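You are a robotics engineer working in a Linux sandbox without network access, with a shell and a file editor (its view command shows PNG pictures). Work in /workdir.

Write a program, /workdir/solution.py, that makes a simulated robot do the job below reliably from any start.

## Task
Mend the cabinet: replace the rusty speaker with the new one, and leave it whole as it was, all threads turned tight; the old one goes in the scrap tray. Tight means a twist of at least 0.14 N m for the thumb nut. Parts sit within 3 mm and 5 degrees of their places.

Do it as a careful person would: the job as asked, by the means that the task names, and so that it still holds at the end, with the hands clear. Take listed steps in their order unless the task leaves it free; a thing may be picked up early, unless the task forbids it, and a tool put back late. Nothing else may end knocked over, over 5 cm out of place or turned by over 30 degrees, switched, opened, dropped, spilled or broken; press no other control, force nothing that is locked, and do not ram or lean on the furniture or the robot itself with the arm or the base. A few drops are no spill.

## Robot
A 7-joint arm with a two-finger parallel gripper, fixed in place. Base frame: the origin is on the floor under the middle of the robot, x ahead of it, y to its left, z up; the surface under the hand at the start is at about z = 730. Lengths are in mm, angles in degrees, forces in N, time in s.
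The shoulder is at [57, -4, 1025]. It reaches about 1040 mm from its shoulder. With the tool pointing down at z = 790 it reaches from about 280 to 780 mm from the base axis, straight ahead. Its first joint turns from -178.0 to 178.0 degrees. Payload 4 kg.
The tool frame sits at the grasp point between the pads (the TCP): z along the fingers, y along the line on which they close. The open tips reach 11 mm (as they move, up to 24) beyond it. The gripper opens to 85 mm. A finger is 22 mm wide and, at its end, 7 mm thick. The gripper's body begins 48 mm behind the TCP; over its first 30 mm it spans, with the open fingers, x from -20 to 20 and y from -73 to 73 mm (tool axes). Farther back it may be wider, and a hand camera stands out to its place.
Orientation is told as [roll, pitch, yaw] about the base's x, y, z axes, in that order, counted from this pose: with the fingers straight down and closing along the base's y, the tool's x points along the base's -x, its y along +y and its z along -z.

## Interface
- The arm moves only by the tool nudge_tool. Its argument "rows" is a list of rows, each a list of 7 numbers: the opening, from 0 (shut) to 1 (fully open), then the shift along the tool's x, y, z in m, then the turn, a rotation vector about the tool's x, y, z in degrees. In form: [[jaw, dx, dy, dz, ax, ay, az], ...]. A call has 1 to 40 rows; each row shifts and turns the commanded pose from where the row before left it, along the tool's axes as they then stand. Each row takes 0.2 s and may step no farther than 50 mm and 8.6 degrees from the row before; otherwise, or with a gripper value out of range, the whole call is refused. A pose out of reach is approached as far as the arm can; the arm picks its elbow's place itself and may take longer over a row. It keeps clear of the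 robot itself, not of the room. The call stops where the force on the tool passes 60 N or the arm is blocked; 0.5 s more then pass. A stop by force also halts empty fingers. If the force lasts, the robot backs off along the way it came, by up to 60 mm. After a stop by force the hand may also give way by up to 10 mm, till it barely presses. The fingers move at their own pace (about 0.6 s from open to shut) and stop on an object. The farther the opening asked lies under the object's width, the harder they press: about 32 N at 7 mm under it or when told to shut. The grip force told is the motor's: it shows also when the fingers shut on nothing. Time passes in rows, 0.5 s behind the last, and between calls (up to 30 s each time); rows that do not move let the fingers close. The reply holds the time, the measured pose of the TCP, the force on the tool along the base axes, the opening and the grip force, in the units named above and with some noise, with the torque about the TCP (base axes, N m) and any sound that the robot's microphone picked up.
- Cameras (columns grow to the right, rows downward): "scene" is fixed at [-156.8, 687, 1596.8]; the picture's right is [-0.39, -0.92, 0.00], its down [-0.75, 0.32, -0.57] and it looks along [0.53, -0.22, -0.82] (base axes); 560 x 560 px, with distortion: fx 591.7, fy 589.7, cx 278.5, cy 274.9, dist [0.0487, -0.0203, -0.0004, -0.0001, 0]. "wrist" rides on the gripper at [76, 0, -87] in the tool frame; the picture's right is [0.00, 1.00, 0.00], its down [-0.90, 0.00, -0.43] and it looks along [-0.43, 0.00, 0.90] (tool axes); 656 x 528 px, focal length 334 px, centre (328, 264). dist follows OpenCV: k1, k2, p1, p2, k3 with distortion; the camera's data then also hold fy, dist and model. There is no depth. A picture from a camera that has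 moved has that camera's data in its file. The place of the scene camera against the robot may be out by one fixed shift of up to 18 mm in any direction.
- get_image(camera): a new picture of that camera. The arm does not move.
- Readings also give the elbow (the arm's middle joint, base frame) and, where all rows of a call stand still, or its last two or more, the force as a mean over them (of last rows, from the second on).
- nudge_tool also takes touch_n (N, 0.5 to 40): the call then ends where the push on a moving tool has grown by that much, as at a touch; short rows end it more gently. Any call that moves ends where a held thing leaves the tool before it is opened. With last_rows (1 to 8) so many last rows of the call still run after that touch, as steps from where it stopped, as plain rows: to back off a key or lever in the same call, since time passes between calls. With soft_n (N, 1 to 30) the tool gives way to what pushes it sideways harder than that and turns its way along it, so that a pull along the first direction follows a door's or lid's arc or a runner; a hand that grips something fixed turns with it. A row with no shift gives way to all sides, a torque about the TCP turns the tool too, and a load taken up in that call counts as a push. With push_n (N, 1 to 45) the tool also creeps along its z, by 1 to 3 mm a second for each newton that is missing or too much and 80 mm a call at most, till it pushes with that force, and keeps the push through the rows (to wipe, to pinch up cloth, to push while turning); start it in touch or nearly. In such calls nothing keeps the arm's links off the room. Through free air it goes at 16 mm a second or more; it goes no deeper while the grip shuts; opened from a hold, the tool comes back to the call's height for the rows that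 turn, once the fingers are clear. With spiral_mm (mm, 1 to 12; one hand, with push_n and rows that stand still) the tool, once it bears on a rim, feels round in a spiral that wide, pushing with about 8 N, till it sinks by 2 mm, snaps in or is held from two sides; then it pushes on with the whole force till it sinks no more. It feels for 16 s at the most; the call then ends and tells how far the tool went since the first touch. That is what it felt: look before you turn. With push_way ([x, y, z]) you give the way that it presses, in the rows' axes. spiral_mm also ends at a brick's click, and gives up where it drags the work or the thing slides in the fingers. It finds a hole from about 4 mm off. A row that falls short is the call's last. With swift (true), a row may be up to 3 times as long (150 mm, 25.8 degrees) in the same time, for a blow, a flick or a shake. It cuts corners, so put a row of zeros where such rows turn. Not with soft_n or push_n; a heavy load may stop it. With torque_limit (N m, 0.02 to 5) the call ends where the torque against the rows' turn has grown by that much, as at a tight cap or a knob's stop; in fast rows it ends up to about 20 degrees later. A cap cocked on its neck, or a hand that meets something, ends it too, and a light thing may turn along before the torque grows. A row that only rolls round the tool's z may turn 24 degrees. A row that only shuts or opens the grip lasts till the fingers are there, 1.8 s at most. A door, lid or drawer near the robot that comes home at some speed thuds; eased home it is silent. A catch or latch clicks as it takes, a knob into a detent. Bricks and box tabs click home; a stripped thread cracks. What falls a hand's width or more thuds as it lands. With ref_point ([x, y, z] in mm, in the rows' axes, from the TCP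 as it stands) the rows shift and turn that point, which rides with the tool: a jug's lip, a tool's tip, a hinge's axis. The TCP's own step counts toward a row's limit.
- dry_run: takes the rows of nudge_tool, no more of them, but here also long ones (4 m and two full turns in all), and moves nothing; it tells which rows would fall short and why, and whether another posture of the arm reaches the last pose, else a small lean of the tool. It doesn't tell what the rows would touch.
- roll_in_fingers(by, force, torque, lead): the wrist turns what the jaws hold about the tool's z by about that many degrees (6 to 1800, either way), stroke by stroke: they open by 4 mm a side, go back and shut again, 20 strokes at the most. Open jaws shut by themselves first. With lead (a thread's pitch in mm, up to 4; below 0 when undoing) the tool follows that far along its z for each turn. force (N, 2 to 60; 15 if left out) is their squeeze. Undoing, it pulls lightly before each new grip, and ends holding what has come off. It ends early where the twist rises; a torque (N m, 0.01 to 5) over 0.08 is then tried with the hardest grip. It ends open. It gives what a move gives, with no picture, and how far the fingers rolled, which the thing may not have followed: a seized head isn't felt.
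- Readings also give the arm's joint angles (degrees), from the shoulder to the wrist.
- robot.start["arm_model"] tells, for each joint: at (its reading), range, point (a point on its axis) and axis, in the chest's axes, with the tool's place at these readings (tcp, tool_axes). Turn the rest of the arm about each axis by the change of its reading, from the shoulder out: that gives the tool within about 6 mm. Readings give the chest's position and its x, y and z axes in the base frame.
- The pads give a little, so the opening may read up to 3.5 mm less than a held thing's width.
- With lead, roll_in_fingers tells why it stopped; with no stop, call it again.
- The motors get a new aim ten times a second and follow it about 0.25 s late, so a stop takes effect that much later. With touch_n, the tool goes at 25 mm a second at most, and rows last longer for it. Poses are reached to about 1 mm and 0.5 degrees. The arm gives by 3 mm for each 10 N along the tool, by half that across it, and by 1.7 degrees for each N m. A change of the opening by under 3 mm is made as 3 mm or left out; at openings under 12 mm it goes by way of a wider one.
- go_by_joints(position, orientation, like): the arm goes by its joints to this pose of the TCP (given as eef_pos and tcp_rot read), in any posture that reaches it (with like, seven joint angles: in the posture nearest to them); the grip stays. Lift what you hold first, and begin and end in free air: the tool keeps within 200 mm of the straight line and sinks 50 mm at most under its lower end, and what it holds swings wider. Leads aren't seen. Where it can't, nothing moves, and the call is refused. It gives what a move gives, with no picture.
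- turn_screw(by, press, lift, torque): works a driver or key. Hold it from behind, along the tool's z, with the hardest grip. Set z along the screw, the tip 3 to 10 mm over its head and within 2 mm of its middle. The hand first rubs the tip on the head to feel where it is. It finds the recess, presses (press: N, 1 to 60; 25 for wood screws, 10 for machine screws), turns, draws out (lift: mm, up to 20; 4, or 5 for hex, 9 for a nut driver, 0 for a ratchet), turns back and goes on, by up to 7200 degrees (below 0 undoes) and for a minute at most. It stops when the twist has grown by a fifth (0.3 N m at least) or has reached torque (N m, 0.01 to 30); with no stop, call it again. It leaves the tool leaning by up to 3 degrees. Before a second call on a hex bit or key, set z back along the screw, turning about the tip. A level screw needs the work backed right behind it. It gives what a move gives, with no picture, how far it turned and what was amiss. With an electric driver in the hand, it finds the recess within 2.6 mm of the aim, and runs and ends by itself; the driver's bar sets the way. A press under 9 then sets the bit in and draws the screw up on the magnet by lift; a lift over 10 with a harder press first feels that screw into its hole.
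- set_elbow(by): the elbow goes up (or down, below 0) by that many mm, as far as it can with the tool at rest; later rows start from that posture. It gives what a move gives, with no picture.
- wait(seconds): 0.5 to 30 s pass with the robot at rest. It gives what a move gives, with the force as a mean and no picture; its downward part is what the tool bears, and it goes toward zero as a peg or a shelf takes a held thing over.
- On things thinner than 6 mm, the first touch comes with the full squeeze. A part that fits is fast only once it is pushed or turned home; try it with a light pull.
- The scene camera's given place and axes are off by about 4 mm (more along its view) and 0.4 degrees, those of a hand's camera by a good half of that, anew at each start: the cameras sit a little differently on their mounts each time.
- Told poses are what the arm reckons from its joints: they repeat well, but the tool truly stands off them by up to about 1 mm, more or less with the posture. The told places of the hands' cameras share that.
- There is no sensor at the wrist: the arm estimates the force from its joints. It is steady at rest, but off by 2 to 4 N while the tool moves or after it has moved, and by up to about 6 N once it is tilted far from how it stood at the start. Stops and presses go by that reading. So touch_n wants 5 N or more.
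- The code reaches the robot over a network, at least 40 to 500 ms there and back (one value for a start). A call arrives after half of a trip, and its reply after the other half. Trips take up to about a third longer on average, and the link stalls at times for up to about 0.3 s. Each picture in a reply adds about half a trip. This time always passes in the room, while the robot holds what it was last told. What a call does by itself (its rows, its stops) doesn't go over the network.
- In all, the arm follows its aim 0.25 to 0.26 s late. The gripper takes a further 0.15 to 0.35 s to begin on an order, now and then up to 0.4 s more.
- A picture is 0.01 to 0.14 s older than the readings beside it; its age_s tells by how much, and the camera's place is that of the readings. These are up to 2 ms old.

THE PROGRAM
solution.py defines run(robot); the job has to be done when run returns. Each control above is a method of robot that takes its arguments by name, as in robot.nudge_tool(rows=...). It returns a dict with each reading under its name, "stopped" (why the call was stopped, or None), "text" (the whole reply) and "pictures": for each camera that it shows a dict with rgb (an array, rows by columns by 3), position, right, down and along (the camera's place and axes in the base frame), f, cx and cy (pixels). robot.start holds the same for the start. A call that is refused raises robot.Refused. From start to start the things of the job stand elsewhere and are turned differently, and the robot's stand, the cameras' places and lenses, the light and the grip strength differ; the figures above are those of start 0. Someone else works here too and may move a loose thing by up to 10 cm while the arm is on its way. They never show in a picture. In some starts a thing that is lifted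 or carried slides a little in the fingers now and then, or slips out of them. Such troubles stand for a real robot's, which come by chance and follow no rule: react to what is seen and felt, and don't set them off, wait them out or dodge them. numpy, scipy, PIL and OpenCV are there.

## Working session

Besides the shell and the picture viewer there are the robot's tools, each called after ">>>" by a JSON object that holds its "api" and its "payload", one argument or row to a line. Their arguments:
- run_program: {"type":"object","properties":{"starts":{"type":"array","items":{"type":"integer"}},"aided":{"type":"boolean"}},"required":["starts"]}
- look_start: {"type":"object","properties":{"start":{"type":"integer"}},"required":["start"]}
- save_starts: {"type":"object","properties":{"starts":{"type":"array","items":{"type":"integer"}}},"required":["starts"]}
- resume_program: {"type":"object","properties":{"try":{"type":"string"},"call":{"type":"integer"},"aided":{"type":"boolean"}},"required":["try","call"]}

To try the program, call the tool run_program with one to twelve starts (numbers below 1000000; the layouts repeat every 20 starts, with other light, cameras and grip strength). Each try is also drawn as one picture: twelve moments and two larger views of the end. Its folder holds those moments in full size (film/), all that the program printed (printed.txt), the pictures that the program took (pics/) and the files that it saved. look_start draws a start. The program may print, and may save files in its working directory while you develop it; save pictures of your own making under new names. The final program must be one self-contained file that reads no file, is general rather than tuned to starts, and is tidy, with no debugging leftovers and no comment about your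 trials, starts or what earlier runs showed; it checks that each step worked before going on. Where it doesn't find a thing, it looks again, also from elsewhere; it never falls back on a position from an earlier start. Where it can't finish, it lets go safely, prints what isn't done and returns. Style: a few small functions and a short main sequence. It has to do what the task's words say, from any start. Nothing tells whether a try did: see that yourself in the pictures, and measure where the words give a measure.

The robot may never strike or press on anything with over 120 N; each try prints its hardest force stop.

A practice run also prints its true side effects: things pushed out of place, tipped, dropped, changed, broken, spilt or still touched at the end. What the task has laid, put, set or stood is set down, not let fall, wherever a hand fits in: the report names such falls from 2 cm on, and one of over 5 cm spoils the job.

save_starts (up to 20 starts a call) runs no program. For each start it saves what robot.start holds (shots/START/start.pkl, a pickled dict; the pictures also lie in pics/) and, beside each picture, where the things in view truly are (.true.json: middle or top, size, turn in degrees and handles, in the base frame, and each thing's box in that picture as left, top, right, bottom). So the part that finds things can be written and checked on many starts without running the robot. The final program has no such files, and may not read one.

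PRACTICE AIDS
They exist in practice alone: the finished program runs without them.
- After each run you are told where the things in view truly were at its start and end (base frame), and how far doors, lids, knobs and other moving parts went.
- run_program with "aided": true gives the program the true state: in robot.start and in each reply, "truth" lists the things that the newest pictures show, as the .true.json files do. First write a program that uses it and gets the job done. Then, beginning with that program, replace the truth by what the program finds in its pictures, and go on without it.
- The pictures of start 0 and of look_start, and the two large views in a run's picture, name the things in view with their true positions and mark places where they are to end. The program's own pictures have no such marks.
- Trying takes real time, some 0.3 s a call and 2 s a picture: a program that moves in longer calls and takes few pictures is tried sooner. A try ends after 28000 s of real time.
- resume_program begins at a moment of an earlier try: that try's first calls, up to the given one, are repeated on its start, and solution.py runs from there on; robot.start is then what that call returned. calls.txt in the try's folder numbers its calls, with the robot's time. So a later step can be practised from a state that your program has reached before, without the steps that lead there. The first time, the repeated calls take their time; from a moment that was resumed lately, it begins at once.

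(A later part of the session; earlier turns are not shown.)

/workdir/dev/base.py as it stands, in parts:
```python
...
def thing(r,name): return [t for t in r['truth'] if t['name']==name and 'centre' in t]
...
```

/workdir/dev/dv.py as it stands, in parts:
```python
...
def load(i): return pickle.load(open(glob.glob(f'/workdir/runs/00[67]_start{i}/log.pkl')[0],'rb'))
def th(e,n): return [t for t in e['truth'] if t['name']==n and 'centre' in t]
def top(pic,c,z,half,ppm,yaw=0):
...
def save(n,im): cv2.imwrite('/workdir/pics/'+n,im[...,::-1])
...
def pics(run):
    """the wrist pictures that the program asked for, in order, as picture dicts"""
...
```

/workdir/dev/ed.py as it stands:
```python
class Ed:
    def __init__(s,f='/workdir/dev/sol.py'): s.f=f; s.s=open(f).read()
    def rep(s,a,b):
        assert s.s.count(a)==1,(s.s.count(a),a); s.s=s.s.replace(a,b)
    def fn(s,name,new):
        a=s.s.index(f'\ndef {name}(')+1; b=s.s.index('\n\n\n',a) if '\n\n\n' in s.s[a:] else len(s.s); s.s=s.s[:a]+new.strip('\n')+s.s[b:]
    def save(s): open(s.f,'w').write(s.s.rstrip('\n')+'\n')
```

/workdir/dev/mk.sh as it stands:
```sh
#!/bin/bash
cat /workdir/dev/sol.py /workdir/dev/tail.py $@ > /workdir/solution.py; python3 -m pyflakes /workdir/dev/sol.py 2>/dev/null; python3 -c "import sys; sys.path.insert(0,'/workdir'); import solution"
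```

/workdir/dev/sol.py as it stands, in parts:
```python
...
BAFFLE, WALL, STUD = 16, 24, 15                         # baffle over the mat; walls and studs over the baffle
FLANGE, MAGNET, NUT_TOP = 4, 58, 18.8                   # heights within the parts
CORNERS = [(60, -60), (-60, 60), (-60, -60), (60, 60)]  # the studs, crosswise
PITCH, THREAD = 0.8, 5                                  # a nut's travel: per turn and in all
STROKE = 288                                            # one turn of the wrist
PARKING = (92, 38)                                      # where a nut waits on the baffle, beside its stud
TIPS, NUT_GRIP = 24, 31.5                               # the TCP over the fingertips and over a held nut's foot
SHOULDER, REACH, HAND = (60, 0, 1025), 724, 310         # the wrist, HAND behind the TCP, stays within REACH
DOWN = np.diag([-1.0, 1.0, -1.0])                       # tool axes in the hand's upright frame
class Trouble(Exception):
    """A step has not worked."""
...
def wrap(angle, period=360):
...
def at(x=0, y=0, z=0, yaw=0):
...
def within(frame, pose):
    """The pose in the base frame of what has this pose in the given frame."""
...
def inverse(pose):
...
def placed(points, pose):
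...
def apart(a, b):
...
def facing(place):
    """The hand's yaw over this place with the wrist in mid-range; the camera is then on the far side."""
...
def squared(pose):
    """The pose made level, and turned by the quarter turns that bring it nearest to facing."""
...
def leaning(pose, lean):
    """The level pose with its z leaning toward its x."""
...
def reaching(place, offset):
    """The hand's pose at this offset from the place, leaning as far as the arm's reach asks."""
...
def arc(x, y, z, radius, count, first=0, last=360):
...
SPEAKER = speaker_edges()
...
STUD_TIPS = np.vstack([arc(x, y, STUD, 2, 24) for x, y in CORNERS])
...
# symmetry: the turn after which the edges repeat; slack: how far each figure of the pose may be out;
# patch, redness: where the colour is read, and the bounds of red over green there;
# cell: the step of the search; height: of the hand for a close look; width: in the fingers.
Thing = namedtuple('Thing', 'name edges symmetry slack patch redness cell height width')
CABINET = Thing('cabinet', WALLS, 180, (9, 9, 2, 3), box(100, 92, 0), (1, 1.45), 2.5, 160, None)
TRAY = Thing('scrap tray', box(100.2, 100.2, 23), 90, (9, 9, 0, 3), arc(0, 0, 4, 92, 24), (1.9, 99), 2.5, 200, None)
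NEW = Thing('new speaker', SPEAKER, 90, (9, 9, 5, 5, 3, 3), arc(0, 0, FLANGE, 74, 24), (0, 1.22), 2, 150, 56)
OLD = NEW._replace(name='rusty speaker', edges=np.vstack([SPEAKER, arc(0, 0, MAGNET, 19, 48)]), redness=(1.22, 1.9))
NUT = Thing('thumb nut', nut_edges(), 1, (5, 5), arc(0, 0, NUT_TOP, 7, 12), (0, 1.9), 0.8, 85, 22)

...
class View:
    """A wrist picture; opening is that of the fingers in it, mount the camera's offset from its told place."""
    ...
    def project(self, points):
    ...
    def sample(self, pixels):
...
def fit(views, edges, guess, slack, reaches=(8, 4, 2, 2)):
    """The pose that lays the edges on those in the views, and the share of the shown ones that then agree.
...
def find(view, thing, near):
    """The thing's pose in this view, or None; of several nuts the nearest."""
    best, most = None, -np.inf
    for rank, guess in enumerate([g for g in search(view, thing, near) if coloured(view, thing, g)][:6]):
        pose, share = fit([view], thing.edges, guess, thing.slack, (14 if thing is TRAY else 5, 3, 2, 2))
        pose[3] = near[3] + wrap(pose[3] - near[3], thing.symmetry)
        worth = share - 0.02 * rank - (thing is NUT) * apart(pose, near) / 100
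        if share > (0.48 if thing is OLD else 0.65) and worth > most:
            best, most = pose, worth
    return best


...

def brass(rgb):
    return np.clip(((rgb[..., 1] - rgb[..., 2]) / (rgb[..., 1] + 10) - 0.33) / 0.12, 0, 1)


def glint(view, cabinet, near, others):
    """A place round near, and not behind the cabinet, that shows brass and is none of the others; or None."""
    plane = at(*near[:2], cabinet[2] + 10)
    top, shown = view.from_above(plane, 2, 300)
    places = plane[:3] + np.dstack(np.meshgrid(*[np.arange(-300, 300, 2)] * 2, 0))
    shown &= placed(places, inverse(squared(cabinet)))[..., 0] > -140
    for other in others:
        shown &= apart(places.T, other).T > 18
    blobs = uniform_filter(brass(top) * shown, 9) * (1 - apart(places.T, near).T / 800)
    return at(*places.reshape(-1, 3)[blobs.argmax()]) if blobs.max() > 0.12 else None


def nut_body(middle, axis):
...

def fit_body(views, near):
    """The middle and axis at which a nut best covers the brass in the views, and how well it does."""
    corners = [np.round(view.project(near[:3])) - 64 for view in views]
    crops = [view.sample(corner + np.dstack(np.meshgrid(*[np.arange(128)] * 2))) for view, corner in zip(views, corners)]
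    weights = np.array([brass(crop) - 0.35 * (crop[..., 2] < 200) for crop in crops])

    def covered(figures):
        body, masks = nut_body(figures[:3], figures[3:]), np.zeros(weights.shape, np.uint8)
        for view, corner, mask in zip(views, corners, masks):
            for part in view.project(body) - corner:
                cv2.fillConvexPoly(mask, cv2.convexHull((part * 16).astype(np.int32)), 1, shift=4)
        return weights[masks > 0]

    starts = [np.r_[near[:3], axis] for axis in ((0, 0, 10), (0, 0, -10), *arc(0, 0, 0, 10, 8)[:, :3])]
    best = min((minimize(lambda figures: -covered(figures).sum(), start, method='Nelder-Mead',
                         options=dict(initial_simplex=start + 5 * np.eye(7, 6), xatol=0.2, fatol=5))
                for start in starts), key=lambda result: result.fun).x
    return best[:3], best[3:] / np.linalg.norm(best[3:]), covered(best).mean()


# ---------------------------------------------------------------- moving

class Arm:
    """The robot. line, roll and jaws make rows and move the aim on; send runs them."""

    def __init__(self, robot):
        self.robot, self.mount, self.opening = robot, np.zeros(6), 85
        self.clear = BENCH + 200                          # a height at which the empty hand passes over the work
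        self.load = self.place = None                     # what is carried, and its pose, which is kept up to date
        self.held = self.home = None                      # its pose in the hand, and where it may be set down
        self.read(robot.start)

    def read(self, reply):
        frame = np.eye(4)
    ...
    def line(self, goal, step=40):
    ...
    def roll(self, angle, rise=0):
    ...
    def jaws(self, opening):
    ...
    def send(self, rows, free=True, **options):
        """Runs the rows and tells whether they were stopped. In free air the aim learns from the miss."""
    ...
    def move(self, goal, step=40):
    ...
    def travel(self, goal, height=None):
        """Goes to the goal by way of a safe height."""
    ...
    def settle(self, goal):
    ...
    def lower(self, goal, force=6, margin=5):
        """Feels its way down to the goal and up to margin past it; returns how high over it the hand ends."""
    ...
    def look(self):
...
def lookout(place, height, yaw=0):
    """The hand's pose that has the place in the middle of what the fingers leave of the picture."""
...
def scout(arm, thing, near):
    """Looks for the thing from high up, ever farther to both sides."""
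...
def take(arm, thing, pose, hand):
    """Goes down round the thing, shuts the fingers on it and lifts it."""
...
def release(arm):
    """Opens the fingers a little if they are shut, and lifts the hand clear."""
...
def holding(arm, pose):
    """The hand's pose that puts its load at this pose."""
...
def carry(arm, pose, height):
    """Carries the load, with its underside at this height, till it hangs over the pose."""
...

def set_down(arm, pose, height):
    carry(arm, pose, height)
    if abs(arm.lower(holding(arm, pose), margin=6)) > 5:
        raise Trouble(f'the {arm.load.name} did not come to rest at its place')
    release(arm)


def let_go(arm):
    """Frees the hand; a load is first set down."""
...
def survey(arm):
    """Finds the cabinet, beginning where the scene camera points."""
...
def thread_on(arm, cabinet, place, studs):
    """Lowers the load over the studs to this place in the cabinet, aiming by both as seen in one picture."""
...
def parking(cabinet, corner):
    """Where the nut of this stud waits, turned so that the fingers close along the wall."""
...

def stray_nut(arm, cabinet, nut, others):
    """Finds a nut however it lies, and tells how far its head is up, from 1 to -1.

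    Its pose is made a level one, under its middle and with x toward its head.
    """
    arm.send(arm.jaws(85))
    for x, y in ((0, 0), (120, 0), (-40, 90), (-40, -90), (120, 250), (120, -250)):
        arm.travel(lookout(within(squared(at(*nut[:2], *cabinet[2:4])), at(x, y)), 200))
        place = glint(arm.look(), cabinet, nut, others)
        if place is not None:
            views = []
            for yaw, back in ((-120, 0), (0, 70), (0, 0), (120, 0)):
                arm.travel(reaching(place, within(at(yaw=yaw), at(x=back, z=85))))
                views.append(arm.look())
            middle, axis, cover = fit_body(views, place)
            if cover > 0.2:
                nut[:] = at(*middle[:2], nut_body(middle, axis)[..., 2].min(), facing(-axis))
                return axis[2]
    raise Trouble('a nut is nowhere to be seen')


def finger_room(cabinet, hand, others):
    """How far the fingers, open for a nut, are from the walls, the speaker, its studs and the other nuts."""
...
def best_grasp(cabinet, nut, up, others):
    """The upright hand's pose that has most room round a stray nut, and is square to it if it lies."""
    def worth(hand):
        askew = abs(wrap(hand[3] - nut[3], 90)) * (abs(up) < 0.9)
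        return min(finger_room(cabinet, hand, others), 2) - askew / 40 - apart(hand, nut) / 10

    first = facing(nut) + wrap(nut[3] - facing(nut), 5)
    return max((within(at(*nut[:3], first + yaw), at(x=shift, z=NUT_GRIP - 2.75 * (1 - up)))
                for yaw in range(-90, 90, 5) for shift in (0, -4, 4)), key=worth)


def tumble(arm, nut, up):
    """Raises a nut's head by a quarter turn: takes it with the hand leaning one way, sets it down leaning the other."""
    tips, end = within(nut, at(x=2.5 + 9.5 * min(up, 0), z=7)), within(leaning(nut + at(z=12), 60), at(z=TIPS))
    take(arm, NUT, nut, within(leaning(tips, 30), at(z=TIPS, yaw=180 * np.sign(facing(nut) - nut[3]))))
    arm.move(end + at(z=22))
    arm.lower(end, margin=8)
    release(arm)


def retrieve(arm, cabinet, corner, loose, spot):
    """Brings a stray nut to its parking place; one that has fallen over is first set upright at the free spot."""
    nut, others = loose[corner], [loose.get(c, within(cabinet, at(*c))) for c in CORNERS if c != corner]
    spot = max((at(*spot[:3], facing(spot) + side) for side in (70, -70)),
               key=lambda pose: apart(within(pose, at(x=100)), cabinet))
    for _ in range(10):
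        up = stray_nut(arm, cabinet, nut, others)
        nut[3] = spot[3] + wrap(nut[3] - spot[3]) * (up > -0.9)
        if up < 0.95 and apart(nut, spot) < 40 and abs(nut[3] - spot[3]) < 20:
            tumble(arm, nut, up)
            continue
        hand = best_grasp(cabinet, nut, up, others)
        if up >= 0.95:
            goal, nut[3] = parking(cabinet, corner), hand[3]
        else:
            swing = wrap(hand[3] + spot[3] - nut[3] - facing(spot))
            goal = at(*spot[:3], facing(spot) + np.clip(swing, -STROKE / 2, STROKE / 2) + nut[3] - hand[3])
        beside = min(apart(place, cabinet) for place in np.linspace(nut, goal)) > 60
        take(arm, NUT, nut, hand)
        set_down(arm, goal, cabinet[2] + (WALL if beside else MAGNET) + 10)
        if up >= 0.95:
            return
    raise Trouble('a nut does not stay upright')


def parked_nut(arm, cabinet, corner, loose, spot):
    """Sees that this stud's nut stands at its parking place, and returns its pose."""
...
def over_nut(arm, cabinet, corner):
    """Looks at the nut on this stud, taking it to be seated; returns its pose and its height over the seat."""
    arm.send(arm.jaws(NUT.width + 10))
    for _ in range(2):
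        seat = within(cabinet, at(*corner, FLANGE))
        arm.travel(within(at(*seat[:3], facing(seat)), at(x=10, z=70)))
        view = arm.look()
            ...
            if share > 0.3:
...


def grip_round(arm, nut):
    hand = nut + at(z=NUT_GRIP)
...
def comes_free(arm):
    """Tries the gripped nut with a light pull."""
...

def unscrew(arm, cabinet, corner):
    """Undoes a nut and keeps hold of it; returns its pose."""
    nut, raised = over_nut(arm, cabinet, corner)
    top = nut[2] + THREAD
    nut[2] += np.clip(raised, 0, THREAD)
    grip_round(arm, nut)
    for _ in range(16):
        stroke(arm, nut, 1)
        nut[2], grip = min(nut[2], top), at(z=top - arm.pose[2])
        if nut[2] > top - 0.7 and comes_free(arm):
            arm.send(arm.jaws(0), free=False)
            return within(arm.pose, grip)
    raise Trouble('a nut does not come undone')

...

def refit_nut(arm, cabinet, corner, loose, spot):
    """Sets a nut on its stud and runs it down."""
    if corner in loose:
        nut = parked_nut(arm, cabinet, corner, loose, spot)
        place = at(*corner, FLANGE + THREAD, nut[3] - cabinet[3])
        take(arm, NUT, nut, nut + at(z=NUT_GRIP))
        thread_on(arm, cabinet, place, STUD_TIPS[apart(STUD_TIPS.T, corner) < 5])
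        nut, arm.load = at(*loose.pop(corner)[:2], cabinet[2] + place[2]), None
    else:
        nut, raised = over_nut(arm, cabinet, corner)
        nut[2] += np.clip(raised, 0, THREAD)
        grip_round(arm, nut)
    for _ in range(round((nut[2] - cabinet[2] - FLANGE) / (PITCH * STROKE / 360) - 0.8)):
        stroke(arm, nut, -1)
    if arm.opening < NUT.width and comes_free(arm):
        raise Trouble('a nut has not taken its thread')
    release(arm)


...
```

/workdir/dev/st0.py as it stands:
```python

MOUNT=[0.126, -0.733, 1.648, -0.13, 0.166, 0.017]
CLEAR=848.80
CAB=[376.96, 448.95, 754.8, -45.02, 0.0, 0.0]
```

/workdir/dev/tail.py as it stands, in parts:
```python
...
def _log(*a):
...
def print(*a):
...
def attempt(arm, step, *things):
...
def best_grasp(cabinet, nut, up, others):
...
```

View /workdir/pics/m.png

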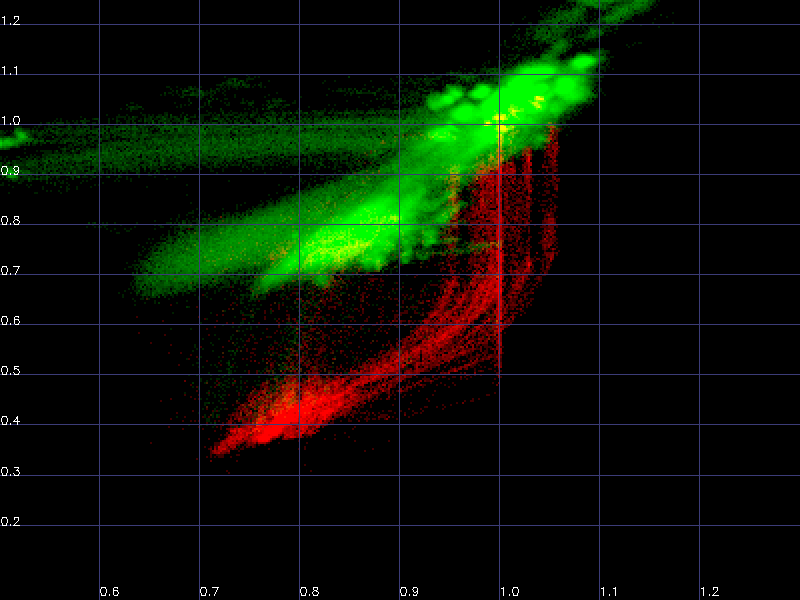

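```bash
cd /workdir/dev; cat > e3.py <<'EOF'
from ed import *
e=Ed()
e.rep("""TIPS, NUT_GRIP = 24, 31.5                               # the TCP over the fingertips and over a held nut's foot
""","""TIPS, NUT_GRIP, SEAT_GRIP = 24, 28, 32                  # the TCP over the fingertips, a held nut's foot and its seat
""")
e.rep("""# patch, redness: where the colour is read, and the bounds of red over green there;
# cell: the step of the search; height: of the hand for a close look; width: in the fingers.
Thing = namedtuple('Thing', 'name edges symmetry slack patch redness cell height width')""",
"""# patch, redness: where the colour is read, and the bounds of red over green there; cell: the step of the search;
# height: of the hand for a close look; width: in the fingers; share: of the edges that has to be seen.
Thing = namedtuple('Thing', 'name edges symmetry slack patch redness cell height width share', defaults=(None, 0.65))""")
e.rep("2.5, 160, None)","2.5, 160)"); e.rep("2.5, 200, None)","2.5, 200)")
e.rep("""OLD = NEW._replace(name='rusty speaker', edges=np.vstack([SPEAKER, arc(0, 0, MAGNET, 19, 48)]), redness=(1.22, 1.9))""",
"""OLD = NEW._replace(name='rusty speaker', edges=np.vstack([SPEAKER, arc(0, 0, MAGNET, 19, 48)]),
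                   redness=(1.22, 1.9), share=0.48)""")
e.rep("(0, 1.9), 0.8, 85, 22)","(0, 1.9), 0.8, 85, 22, 0.82)")
e.rep("if share > (0.48 if thing is OLD else 0.65) and","if share > thing.share and")
e.fn('brass','''
def brass(rgb):
    """How much each pixel looks like brass, from 0 to 1."""
    red, green, blue = np.moveaxis(rgb + 5, -1, 0)
    return np.clip(np.maximum(0.67, green / red - 0.2) - blue / green, 0, 0.1) * 10
''')
e.rep('''"""A place round near, and not behind the cabinet, that shows brass and is none of the others; or None."""''',
'''"""A place round near, in the work's area, that shows brass and is none of the others; or None."""''')
e.rep("""    shown &= placed(places, inverse(squared(cabinet)))[..., 0] > -140
""","""    shown &= (abs(placed(places, inverse(squared(cabinet)))[..., :2] - (50, 0)) < (190, 400)).all(2)
""")
e.fn('fit_body','''
def fit_body(views, near):
    """The middle and axis at which a fallen nut best covers the brass in the views, and how well it does."""
    corners = [np.round(view.project(near[:3])) - 64 for view in views]
    grid = np.dstack(np.meshgrid(*[np.arange(128)] * 2))
    crops = np.array([view.sample(corner + grid) for view, corner in zip(views, corners)])
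    glare = crops[..., 1] > np.maximum(0.94 * crops[..., 0], 200)
    weights = brass(crops) - 0.35 * ~glare

    def covered(figures):
        body, masks = nut_body(figures[:3], figures[3:]), np.zeros(weights.shape, np.uint8)
        for view, corner, mask in zip(views, corners, masks):
            for part in view.project(body) - corner:
                cv2.fillConvexPoly(mask, cv2.convexHull((part * 16).astype(np.int32)), 1, shift=4)
        return weights[masks > 0]

    starts = [np.r_[near[:2], near[2] + rise, axis]
              for rise in (0, -14) for axis in ((0, 0, -10), *arc(0, 0, 0, 10, 6)[:, :3])]
    ends = [minimize(lambda figures: -covered(figures).sum(), start, method='Nelder-Mead',
                     options=dict(initial_simplex=start + 5 * np.eye(7, 6), xatol=0.2, fatol=5)).x for start in starts]
    best = max(ends, key=lambda figures: covered(figures).sum() * (figures[5] < 3 * np.hypot(*figures[3:5])))
    return best[:3], best[3:] / np.linalg.norm(best[3:]), covered(best).mean()


def nut_pose(views, near):
    """How a nut lies: a level pose under its middle with x toward its head, and how far that is up, from 1 to -1."""
    middle, axis, cover = fit_body(views, near)
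    heights = nut_body(middle, axis)[..., 2]
    standing, share = fit(views, NUT.edges, at(*middle[:2], heights[-1].max() - NUT_TOP), (5, 5, 5), (10, 6, 3, 2))
    if share > NUT.share:
        return standing, 1
    return (at(*middle[:2], heights.min(), facing(-axis)), axis[2]) if cover > 0.2 else None
''')
e.fn('stray_nut','''
def stray_nut(arm, cabinet, near, others):
    """Looks for a nut ever farther from near, then at it from all round; returns how it lies."""
    arm.send(arm.jaws(85))
    for x, y in ((0, 0), (120, 0), (-40, 90), (-40, -90), (120, 200), (120, -200)):
        arm.travel(lookout(within(squared(at(*near[:2], *cabinet[2:4])), at(x, y)), 200))
        place = glint(arm.look(), cabinet, near, others)
        if place is not None:
            views = []
            for yaw, back in ((-120, -20), (0, 70), (0, -20), (120, -20)):
                arm.travel(reaching(place, within(at(yaw=yaw), at(x=back, z=85))))
                views.append(arm.look())
            if lie := nut_pose(views, place):
                return lie
    raise Trouble('a nut is nowhere to be seen')
''')
e.rep("z=NUT_GRIP - 2.75 * (1 - up)","z=NUT_GRIP - 1 + up")
e.rep("        up = stray_nut(arm, cabinet, nut, others)\n","        nut[:], up = stray_nut(arm, cabinet, nut, others)\n")
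e.rep("if up < 0.95 and apart","if up < 1 and apart"); e.rep("        if up >= 0.95:\n            goal","        if up == 1:\n            goal"); e.rep("        if up >= 0.95:\n            return","        if up == 1:\n            return")
e.fn('set_down','''
def set_down(arm, pose, height):
    """Stands the load at the pose; it may touch early if it has slid in the fingers."""
    carry(arm, pose, height)
    if not -6 < arm.lower(holding(arm, pose), margin=8) < 15:
        raise Trouble(f'the {arm.load.name} did not come to rest at its place')
    release(arm)
''')
e.fn('grip_round','''
def grip_round(arm, seat):
    hand = seat + at(z=SEAT_GRIP)
    arm.settle(hand + at(z=20))
    if arm.lower(hand, margin=0) > 2:
        raise Trouble('the fingers did not get round a nut')
''')
e.fn('stroke','''
def stroke(arm, seat, way):
    """Takes a new grip on the nut and gives it a turn of the wrist: way 1 undoes it, -1 does it up."""
    arm.send(arm.jaws(NUT.width + 10) + arm.roll(facing(seat) - way * STROKE / 2 - arm.aim[3]))
    rows = arm.line(at(*seat[:2], seat[2] + SEAT_GRIP, arm.aim[3])) + arm.jaws(NUT.width - 8)
    if arm.send(rows + arm.roll(way * STROKE, way * ADVANCE), free=False) or abs(arm.width - NUT.width) > 3:
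        raise Trouble('the fingers have lost a nut that they were turning')
''')
e.rep("""STROKE = 288                                            # one turn of the wrist
""","""STROKE, ADVANCE = 288, 0.64                             # one turn of the wrist, and how far it takes a nut
""")
e.fn('unscrew','''
def unscrew(arm, cabinet, corner):
    """Undoes a nut and keeps hold of it; returns its pose."""
    seat, raised = over_nut(arm, cabinet, corner)
    grip_round(arm, seat)
    for count in range(1, 16):
        stroke(arm, seat, 1)
        grip = at(z=seat[2] + THREAD - arm.pose[2])
        if raised + count * ADVANCE > THREAD - 0.7 and comes_free(arm):
            arm.send(arm.jaws(0), free=False)
            return within(arm.pose, grip)
    raise Trouble('a nut does not come undone')
''')
e.fn('refit_nut','''
def refit_nut(arm, cabinet, corner, loose, spot):
    """Sets a nut on its stud and runs it down."""
    if corner in loose:
        nut = parked_nut(arm, cabinet, corner, loose, spot)
        place = at(*corner, FLANGE + THREAD, nut[3] - cabinet[3])
        take(arm, NUT, nut, nut + at(z=NUT_GRIP))
        thread_on(arm, cabinet, place, STUD_TIPS[apart(STUD_TIPS.T, corner) < 5])
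        seat, raised, arm.load = at(*loose.pop(corner)[:2], cabinet[2] + FLANGE), THREAD, None
    else:
        seat, raised = over_nut(arm, cabinet, corner)
        grip_round(arm, seat)
    for _ in range(int(min(raised, THREAD) / ADVANCE)):
        stroke(arm, seat, -1)
    if arm.opening < NUT.width and comes_free(arm):
        raise Trouble('a nut has not taken its thread')
    release(arm)
''')
e.rep('''    """Looks at the nut on this stud, taking it to be seated; returns its pose and its height over the seat."""''','''    """Looks at the nut on this stud; returns the pose of its seat and how high over that it is."""''')
e.rep("""    nut, raised = over_nut(arm, cabinet, corner)
    grip_round(arm, nut + at(z=np.clip(raised, 0, THREAD)))
""","""    seat, raised = over_nut(arm, cabinet, corner)
    grip_round(arm, seat + at(z=np.clip(raised, 0, THREAD)))
""")
e.rep("PARKING = (92, 38) ","PARKING = (92, 39) ")
e.save()
EOF
python3 e3.py; cat > t14.py <<'EOF'
import sol
from sol import *
from dv import *
from st0 import *
np.set_printoptions(precision=2,suppress=True)
_fb,_fit=sol.fit_body,sol.fit
def fb(*a): r=_fb(*a); print('  body',*r); return r
def ft(*a): r=_fit(*a); print('  fit',*r); return r
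sol.fit_body,sol.fit=fb,ft
P=pics('015_start0')
for first,p in ((1,(342,551)),(6,(342,551)),(11,(556,263)),(16,(555,263)),(21,(317,309)),(26,(799,115))):
    print(nut_pose([View(e,85,np.array(MOUNT)) for e in P[first:first+4]],at(*p,764.8)))
EOF
python3 t14.py
```

```text
  body [346.46 553.92 766.43] [-0.84 -0.54 -0.07] 0.5429239006290486
  fit [345.62 553.65 753.59   0.     0.     0.  ] 0.4114583333333333
(array([ 346.46,  553.92,  754.84, -147.55,    0.  ,    0.  ]), np.float64(-0.06869034198366157))
  body [346.2  554.5  765.97] [-0.79 -0.61 -0.07] 0.5296927476789626
  fit [345.42 554.1  753.64   0.     0.     0.  ] 0.453125
(array([ 346.2 ,  554.5 ,  754.4 , -142.62,    0.  ,    0.  ]), np.float64(-0.06852117221929964))
  body [554.96 263.92 754.31] [-0.2  -0.98 -0.01] 0.504588716000674
  fit [555.77 262.83 740.42   0.     0.     0.  ] 0.3697916666666667
(array([ 554.96,  263.92,  743.2 , -101.31,    0.  ,    0.  ]), np.float64(-0.012145490982652066))
  body [552.73 262.13 761.72] [-0.02  0.02 -1.  ] 0.4741456089098233
  fit [552.76 262.14 743.37   0.     0.     0.  ] 0.984375
(array([552.76, 262.14, 743.37,   0.  ,   0.  ,   0.  ]), 1)
  body [294.04 317.4  756.43] [-0.15  0.04 -0.99] 0.6352599150822948
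  fit [293.98 317.34 739.6    0.     0.     0.  ] 0.921875
(array([293.98, 317.34, 739.6 ,   0.  ,   0.  ,   0.  ]), 1)
  body [808.34 100.93 736.21] [-0.52  0.5  -0.69] 0.3751612277166081
  fit [804.53  99.5  722.36   0.     0.     0.  ] 0.22916666666666666
(array([ 808.34,  100.93,  722.16, -223.95,    0.  ,    0.  ]), np.float64(-0.6890767419218017))
```

```bash
cd /workdir/dev; cat > e4.py <<'EOF'
from ed import *
e=Ed()
e.rep("if cover > 0.2 else","if cover > 0.3 else")
e.rep('''def tumble(arm''','''def rake(arm, cabinet, nut):
    """Draws a nut out of a corner under the shut fingertips."""
    way = at(*(cabinet - nut)[:2] / apart(cabinet, nut))
    top = squared(at(*nut[:3], cabinet[3])) + 5 * way + at(z=20 + TIPS)
    arm.send(arm.jaws(0))
    arm.travel(top + at(z=15))
    arm.lower(top, margin=6)
    arm.send(arm.roll(0, -2) + arm.line(arm.aim + 18 * way, 2), free=False, touch_n=15)
    release(arm)


def tumble(arm''')
e.fn('retrieve','''
def retrieve(arm, cabinet, corner, loose, spot):
    """Brings a stray nut to its parking place; one that has fallen over is first set upright at the free spot."""
    nut, others = loose[corner], [loose.get(c, within(cabinet, at(*c))) for c in CORNERS if c != corner]
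    spot = max((at(*spot[:3], facing(spot) + side) for side in (70, -70)),
               key=lambda pose: apart(within(pose, at(x=100)), cabinet))
    for _ in range(10):
        nut[:], up = stray_nut(arm, cabinet, nut, others)
        nut[3] = spot[3] + wrap(nut[3] - spot[3]) * (up > -0.9)
        hand = best_grasp(cabinet, nut, up, others)
        if finger_room(cabinet, hand, others) < 0.3 and apart(nut, cabinet) > 110:
            rake(arm, cabinet, nut)
        elif up == 1:
            nut[3] = hand[3]
            return shift_nut(arm, cabinet, nut, hand, parking(cabinet, corner))
        elif apart(nut, spot) < 40 and abs(nut[3] - spot[3]) < 20:
            tumble(arm, nut, up)
        else:
            yaw = np.clip(wrap(hand[3] + spot[3] - nut[3] - facing(spot)), -STROKE / 2, STROKE / 2)
            shift_nut(arm, cabinet, nut, hand, at(*spot[:3], facing(spot) + yaw + nut[3] - hand[3]))
    raise Trouble('a nut does not stay upright')
''')
e.rep('''def retrieve(arm''','''def shift_nut(arm, cabinet, nut, hand, goal):
    beside = min(apart(place, cabinet) for place in np.linspace(nut, goal)) > 60
    take(arm, NUT, nut, hand)
    set_down(arm, goal, cabinet[2] + (WALL if beside else MAGNET) + 10)


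def retrieve(arm''')
e.save()
EOF
python3 e4.py; python3 - <<'EOF'
s=open('/workdir/dev/tail.py').read()
s=s.replace("'centre' in t]","'centre' in t and t['name'][:5] in ('thumb','rusty','new s','speak')]")
open('/workdir/dev/tail.py','w').write(s)
EOF
cat > h3.py <<'EOF'


def _run(robot):
    arm, loose = Arm(robot), {}
    cabinet = survey(arm)
    attempt(arm, calibrate, cabinet)
    tray = scout(arm, TRAY, cabinet - at(z=BAFFLE)); spot = tray + at(z=4)
    rng = np.random.default_rng(int(cabinet[0] / 5))
    corner = CORNERS[_WHICH[int(np.argmin([abs(np.hypot(*cabinet[:2]) - r) for r in _RADII]))]]
    attempt(arm, remove_nut, cabinet, corner, loose, spot)
    for k, (x, y, z, tilt) in enumerate([(63, 57, 22, 0), (96, 86, 23, 0), (75, 55, 30, 25), (55, 68, 24, 0), (85, 70, 40, 40)]):
        try:
            nut = attempt(arm, parked_nut, cabinet, corner, loose, spot)
            take(arm, NUT, nut, nut + at(z=NUT_GRIP))
            goal = within(cabinet, at(*np.sign(corner) * (np.array([x, y]) + rng.normal(0, 1.0, 2)), z)); goal[3] = nut[3]
            carry(arm, goal, goal[2])
            if tilt: arm.move(leaning(arm.aim, tilt))
            arm.load = None
            arm.send(arm.jaws(34)); release(arm)
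            _log('DROP', k, goal)
            attempt(arm, parked_nut, cabinet, corner, loose, spot)
            print('recovered', k)
        except Trouble as t:
            print('FAILED', k, t); break
        if _N['t'] > 1300: break
_RADII, _WHICH = (540, 590, 640, 690), (0, 1, 2, 3)
EOF
cd ..; dev/mk.sh dev/h3.py; python3 - <<'EOF'
import sys; sys.path.insert(0,'/workdir/dev')
from dv import *
for i in range(20):
    L=load(i); t=th(L[2],'rusty speaker')[0]['centre']; print(i,round(np.hypot(*t[:2])),round(np.degrees(np.arctan2(t[1],t[0]))),end=' | ')
EOF
```

```text
0 586 50 | 1 584 45 | 2 586 40 | 3 686 49 | 4 642 36 | 5 684 45 | 6 642 36 | 7 584 45 | 8 636 40 | 9 586 40 | 10 642 36 | 11 636 50 | 12 642 36 | 13 603 31 | 14 686 41 | 15 634 45 | 16 586 40 | 17 686 49 | 18 691 37 | 19 536 40 | 
```

>>> {"api": "run_program", "payload": {
  "starts": [19,2,8,3],
  "aided": true
}}

```text
start 19: the program ran to its end; ended at 1414 s after 836 calls; force stops 0; side effects: none; picture: runs/016_start19/film.png
truly, at the start (base frame, mm): new speaker middle [150.0, 475.0, 768.0], turned 94.0 degrees; thumb nut middle [328.0, 342.0, 768.0], turned -45.0 degrees; thumb nut middle [413.0, 427.0, 768.0], turned -45.0 degrees; thumb nut middle [413.0, 257.0, 768.0], turned -45.0 degrees; thumb nut middle [498.0, 342.0, 768.0], turned -45.0 degrees; rusty speaker middle [413.0, 342.0, 784.0], turned -45.0 degrees; scrap tray top [591.0, 157.0, 743.0], turned 135.0 degrees; grey job board middle [385.0, 314.0, 734.0], turned -45.0 degrees; speaker cabinet front middle [413.0, 342.0, 759.0], turned -45.0 degrees
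truly, at the end (base frame, mm): new speaker middle [150.0, 475.0, 768.0], turned 94.0 degrees; thumb nut middle [328.0, 342.0, 768.0], turned -45.0 degrees; thumb nut middle [413.0, 427.0, 768.0], turned -45.0 degrees; thumb nut middle [452.0, 249.0, 764.0], turned -155.0 degrees; thumb nut middle [498.0, 342.0, 768.0], turned -45.0 degrees; rusty speaker middle [413.0, 342.0, 784.0], turned -45.0 degrees; scrap tray top [591.0, 157.0, 743.0], turned 135.0 degrees; grey job board middle [385.0, 314.0, 734.0], turned -45.0 degrees; speaker cabinet front middle [413.0, 342.0, 759.0], turned -45.0 degrees; scrap tray middle [591.0, 157.0, 751.0], turned -45.0 degrees; mailer right front ear middle [390.0, 168.0, 525.0], turned to -0.0 degrees (shut 90.0, open 0.0); mailer front wall middle [313.0, 243.0, 525.0], turned to 0.0 degrees (shut 90.0, open 0.0); mailer left front ear middle [238.0, 320.0, 525.0], turned to -0.0 degrees (shut 90.0, open 0.0); leaflet middle [537.0, 617.0, 863.0], turned -52.0 degrees; green job board middle [427.0, 356.0, 453.0], turned -45.0 degrees
truly, parts that move: mailer front wall turns from 90 (shut) to 0 (open) degrees: 0 at the start, 0 to 0 on the way, 0 at the end; mailer left front ear turns from 90 (shut) to 0 (open) degrees: -0 at the start, -0 to -0 on the way, -0 at the end; mailer right front ear turns from 90 (shut) to 0 (open) degrees: -0 at the start, -0 to -0 on the way, -0 at the end
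t=294.0 Trying again: the thumb nut has slipped out of the fingers.
t=532.2 recovered 0
t=806.8 recovered 1
t=1115.4 recovered 2
t=1414.0 recovered 3

start 2: the program ran to its end; ended at 1767 s after 918 calls; force stops 0; side effects: cab shell was pushed out of place; cab nut is still touched; picture: runs/016_start2/film.png
truly, at the start (base frame, mm): new speaker middle [245.0, 598.0, 768.0], turned 178.0 degrees; thumb nut middle [363.0, 378.0, 768.0], turned -45.0 degrees; thumb nut middle [448.0, 462.0, 768.0], turned -45.0 degrees; thumb nut middle [448.0, 293.0, 768.0], turned -45.0 degrees; thumb nut middle [533.0, 378.0, 768.0], turned -45.0 degrees; rusty speaker middle [448.0, 378.0, 784.0], turned -45.0 degrees; scrap tray top [626.0, 192.0, 743.0], turned 135.0 degrees; grey job board middle [420.0, 349.0, 734.0], turned -45.0 degrees; speaker cabinet front middle [448.0, 378.0, 759.0], turned -45.0 degrees
truly, at the end (base frame, mm): new speaker middle [245.0, 598.0, 768.0], turned 178.0 degrees; thumb nut middle [289.0, 360.0, 771.0], turned -4.0 degrees; thumb nut middle [682.0, 138.0, 754.0], turned -176.0 degrees; thumb nut middle [408.0, 352.0, 771.0], turned -4.0 degrees; thumb nut middle [416.0, 472.0, 777.0], turned 0.0 degrees; rusty speaker middle [352.0, 415.0, 789.0], turned -4.0 degrees; scrap tray top [684.0, 136.0, 743.0], turned 159.0 degrees; speaker cabinet front middle [353.0, 416.0, 764.0], turned -4.0 degrees; grey job board middle [420.0, 349.0, 734.0], turned -45.0 degrees; leaflet middle [686.0, 597.0, 863.0], turned -50.0 degrees; scrap tray middle [684.0, 136.0, 751.0], turned -21.0 degrees
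t=322.0 Trying again: the thumb nut did not come to rest at its place.
t=323.2 Trying again: the thumb nut has slipped out of the fingers.
t=777.2 Trying again: a nut does not stay upright.
t=1225.9 Trying again: a nut does not stay upright.
t=1639.6 Trying again: the thumb nut did not come to rest at its place.
t=1766.6 FAILED 0 the thumb nut did not come to rest at its place

start 8: the program ran to its end; ended at 867 s after 488 calls; force stops 0; side effects: cab shell is still touched; picture: runs/016_start8/film.png
truly, at the start (base frame, mm): new speaker middle [228.0, 552.0, 768.0], turned 28.0 degrees; thumb nut middle [399.0, 413.0, 768.0], turned -45.0 degrees; thumb nut middle [484.0, 498.0, 768.0], turned -45.0 degrees; thumb nut middle [484.0, 328.0, 768.0], turned -45.0 degrees; thumb nut middle [569.0, 413.0, 768.0], turned -45.0 degrees; rusty speaker middle [484.0, 413.0, 784.0], turned -45.0 degrees; scrap tray top [662.0, 228.0, 743.0], turned 135.0 degrees; scrap tray middle [662.0, 228.0, 751.0], turned -45.0 degrees
truly, at the end (base frame, mm): new speaker middle [228.0, 552.0, 768.0], turned 28.0 degrees; thumb nut middle [369.0, 429.0, 764.0], turned 178.0 degrees; thumb nut middle [483.0, 498.0, 768.0], turned -45.0 degrees; thumb nut middle [483.0, 328.0, 768.0], turned -45.0 degrees; thumb nut middle [568.0, 413.0, 768.0], turned -45.0 degrees; rusty speaker middle [483.0, 413.0, 784.0], turned -45.0 degrees; grey job board middle [455.0, 385.0, 734.0], turned -45.0 degrees; speaker cabinet front middle [483.0, 413.0, 759.0], turned -45.0 degrees; leaflet middle [652.0, 656.0, 863.0], turned -56.0 degrees; scrap tray middle [662.0, 228.0, 751.0], turned -45.0 degrees
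t=459.8 Trying again: the thumb nut has slipped out of the fingers.
t=512.0 recovered 0
t=684.1 Trying again: the fingers did not get round the thumb nut.
t=720.3 Trying again: the fingers did not get round the thumb nut.
t=756.7 Trying again: the fingers did not get round the thumb nut.
t=793.4 Trying again: the fingers did not get round the thumb nut.
t=830.4 Trying again: the fingers did not get round the thumb nut.
t=867.0 FAILED 1 the fingers did not get round the thumb nut

start 3: the program ran to its end; ended at 942 s after 471 calls; force stops 0; side effects: cab shell is still touched; picture: runs/016_start3/film.png
truly, at the start (base frame, mm): new speaker middle [197.0, 619.0, 768.0], turned -125.0 degrees; thumb nut middle [363.0, 519.0, 768.0], turned -45.0 degrees; thumb nut middle [448.0, 604.0, 768.0], turned -45.0 degrees; thumb nut middle [448.0, 434.0, 768.0], turned -45.0 degrees; thumb nut middle [533.0, 519.0, 768.0], turned -45.0 degrees; rusty speaker middle [448.0, 519.0, 784.0], turned -45.0 degrees; scrap tray top [626.0, 334.0, 743.0], turned 135.0 degrees
truly, at the end (base frame, mm): new speaker middle [198.0, 619.0, 768.0], turned -125.0 degrees; thumb nut middle [364.0, 519.0, 768.0], turned -45.0 degrees; thumb nut middle [449.0, 604.0, 768.0], turned -45.0 degrees; thumb nut middle [449.0, 434.0, 768.0], turned -45.0 degrees; thumb nut middle [553.0, 513.0, 764.0], turned 69.0 degrees; rusty speaker middle [449.0, 519.0, 784.0], turned -45.0 degrees; scrap tray top [627.0, 334.0, 743.0], turned 135.0 degrees; speaker cabinet front middle [449.0, 519.0, 759.0], turned -45.0 degrees; grey job board middle [420.0, 491.0, 734.0], turned -45.0 degrees; leaflet middle [681.0, 670.0, 863.0], turned -40.0 degrees; scrap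 tray middle [627.0, 334.0, 751.0], turned -45.0 degrees
t=534.8 recovered 0
t=736.1 Trying again: the fingers did not get round the thumb nut.
t=778.0 Trying again: the fingers did not get round the thumb nut.
t=819.2 Trying again: the fingers did not get round the thumb nut.
t=859.9 Trying again: the fingers did not get round the thumb nut.
t=900.6 Trying again: the fingers did not get round the thumb nut.
t=941.8 FAILED 1 the fingers did not get round the thumb nut
```

```bash
cd /workdir && ls dev runs && wc -l dev/sol.py && cat dev/lg.sh dev/mk.sh dev/h3.py dev/tail.py
```

```text
dev:
base.py
dv.py
e1.py
e2.py
e3.py
e4.py
ed.py
h1.py
h2.py
h3.py
lg.sh
mk.sh
mont.py
s1.py
sol.py
sol_a.py
sol_v1.py
st0.py
t1.py
t10.py
t11.py
t12.py
t13.py
t14.py
t2.py
t2b.py
t3.py
t4.py
t5.py
t6.py
t7.py
t8.py
t9.py
tail.py
vis.py

runs:
002_start1
003_start0
004_start0
005_start0
006_start0
006_start1
006_start2
006_start3
006_start4
006_start5
006_start6
006_start7
006_start8
006_start9
007_start10
007_start11
007_start12
007_start13
007_start14
007_start15
007_start16
007_start17
007_start18
007_start19
008_start0
009_start0
010_start0
011_start0
012_start0
012_start17
012_start3
012_start9
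013_start0
013_start12
013_start17
013_start5
014_start0
015_start0
016_start19
016_start2
016_start3
016_start8
862 dev/sol.py
#!/bin/bash
sed -E "s/ \[[0-9]+\] / /; s/\('(scrap|print|leafl|Leafl|grey )[^)]*\),? ?//g; s/stopped in row ([0-9]+): the force on the tool changed.*/TOUCH \1/; s/\.0([],])/\1/g" "$@"
#!/bin/bash
cat /workdir/dev/sol.py /workdir/dev/tail.py $@ > /workdir/solution.py; python3 -m pyflakes /workdir/dev/sol.py 2>/dev/null; python3 -c "import sys; sys.path.insert(0,'/workdir'); import solution"


def _run(robot):
    arm, loose = Arm(robot), {}
    cabinet = survey(arm)
    attempt(arm, calibrate, cabinet)
    tray = scout(arm, TRAY, cabinet - at(z=BAFFLE)); spot = tray + at(z=4)
    rng = np.random.default_rng(int(cabinet[0] / 5))
    corner = CORNERS[_WHICH[int(np.argmin([abs(np.hypot(*cabinet[:2]) - r) for r in _RADII]))]]
    attempt(arm, remove_nut, cabinet, corner, loose, spot)
    for k, (x, y, z, tilt) in enumerate([(63, 57, 22, 0), (96, 86, 23, 0), (75, 55, 30, 25), (55, 68, 24, 0), (85, 70, 40, 40)]):
        try:
            nut = attempt(arm, parked_nut, cabinet, corner, loose, spot)
            take(arm, NUT, nut, nut + at(z=NUT_GRIP))
            goal = within(cabinet, at(*np.sign(corner) * (np.array([x, y]) + rng.normal(0, 1.0, 2)), z)); goal[3] = nut[3]
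            carry(arm, goal, goal[2])
            if tilt: arm.move(leaning(arm.aim, tilt))
            arm.load = None
            arm.send(arm.jaws(34)); release(arm)
            _log('DROP', k, goal)
            attempt(arm, parked_nut, cabinet, corner, loose, spot)
            print('recovered', k)
        except Trouble as t:
            print('FAILED', k, t); break
        if _N['t'] > 1300: break
_RADII, _WHICH = (540, 590, 640, 690), (0, 1, 2, 3)


# ================================================================ development log
import time as _time, builtins as _b, sys as _sys, traceback as _tb
_T0 = _time.time(); _N = dict(call=0, pic=0, t=0, truth=None)
np.set_printoptions(precision=2, suppress=True, linewidth=250)
def _log(*a):
    with open('dbg.txt', 'a') as f: _b.print(*a, file=f)
def print(*a):
    _b.print(f"t={_N['t']}", *a); _log('PRINT', *a)
def _where():
    f = _sys._getframe(2); out = []
    while f and f.f_code.co_name != 'run':
        if f.f_code.co_name not in ('send', 'attempt', '<listcomp>', 'move'): out.append(f.f_code.co_name)
        f = f.f_back
    return '/'.join(out[::-1])
class _Robot:
    def __init__(s, r): s.r = r; s.start = r.start; s.Refused = r.Refused
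    def __getattr__(s, name):
        def call(**kw):
            r = getattr(s.r, name)(**kw); _N['call'] += 1
            if name == 'get_image':
                _N['pic'] += 1
                tr = [(t['name'][:5], t['centre'], t.get('yaw'), t.get('tilt')) for t in r.get('truth') or [] if 'centre' in t and t['name'][:5] in ('thumb','rusty','new s','speak')]
                _log(f"#{_N['call']} PIC{_N['pic']} {_where()}", tr)
            else:
                _N['t'] = r['time_s']
                extra = [l for l in r['text'].split('\n') if not l.startswith(('time_s','eef_pos','tcp_rot','contact_force','ft_torque','grip_width','grasp_force','joint angles','elbow','chest','joints allow','mean force'))]
                _log(f"#{_N['call']} [{_time.time()-_T0:.0f}] t={r['time_s']} {_where()} n={len(kw.get('rows', []))} p={r['eef_pos']} r={r['tcp_rot']} F={r['contact_force']} Mz={r['ft_torque'][2]} w={r['grip_width']} g={r['grasp_force']} j={[round(j) for j in r['joint angles']]}", *extra)
            return r
        return call
_fit, _find, _run = fit, find, run
def fit(views, edges, guess, slack, *a):
    p, s = _fit(views, edges, guess, slack, *a)
    if _sys._getframe(1).f_code.co_name not in ('find', '<listcomp>'):
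        _log('   fit', _sys._getframe(1).f_code.co_name, len(edges), p, 'd', p - guess, f'share {s:.2f}', views[0].mount if len(slack) > 6 else '')
    return p, s
def find(view, thing, near):
    p = _find(view, thing, near)
    _log('   find', thing.name, p, '' if p is None else f'share {_fit([view], thing.edges, p, thing.slack, (2,))[1]:.2f}')
    return p
def run(robot):
    try: _run(_Robot(robot))
    except Exception: _log(_tb.format_exc()); raise
    _log('END', _N['t'], _time.time() - _T0)
_attempt = attempt
def attempt(arm, step, *things):
    import pickle
    pickle.dump(dict(call=_N['call'], step=step.__name__, things=things, mount=arm.mount, clear=arm.clear, opening=arm.opening, aim=arm.aim), open(f"state_{_N['call']}_{step.__name__}.pkl", 'wb'))
    _log('STEP', step.__name__, 'after call', _N['call'])
    return _attempt(arm, step, *things)
_fit_body, _glint, _best_grasp = fit_body, glint, best_grasp
def fit_body(views, near):
    t = _time.time(); r = _fit_body(views, near); _log('   body', *r, f'{_time.time() - t:.1f}s'); return r
def glint(*a):
    r = _glint(*a); _log('   glint', r); return r
def best_grasp(cabinet, nut, up, others):
    r = _best_grasp(cabinet, nut, up, others); _log('   grasp', nut, up, r, 'room', finger_room(cabinet, r, others)); return r
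```

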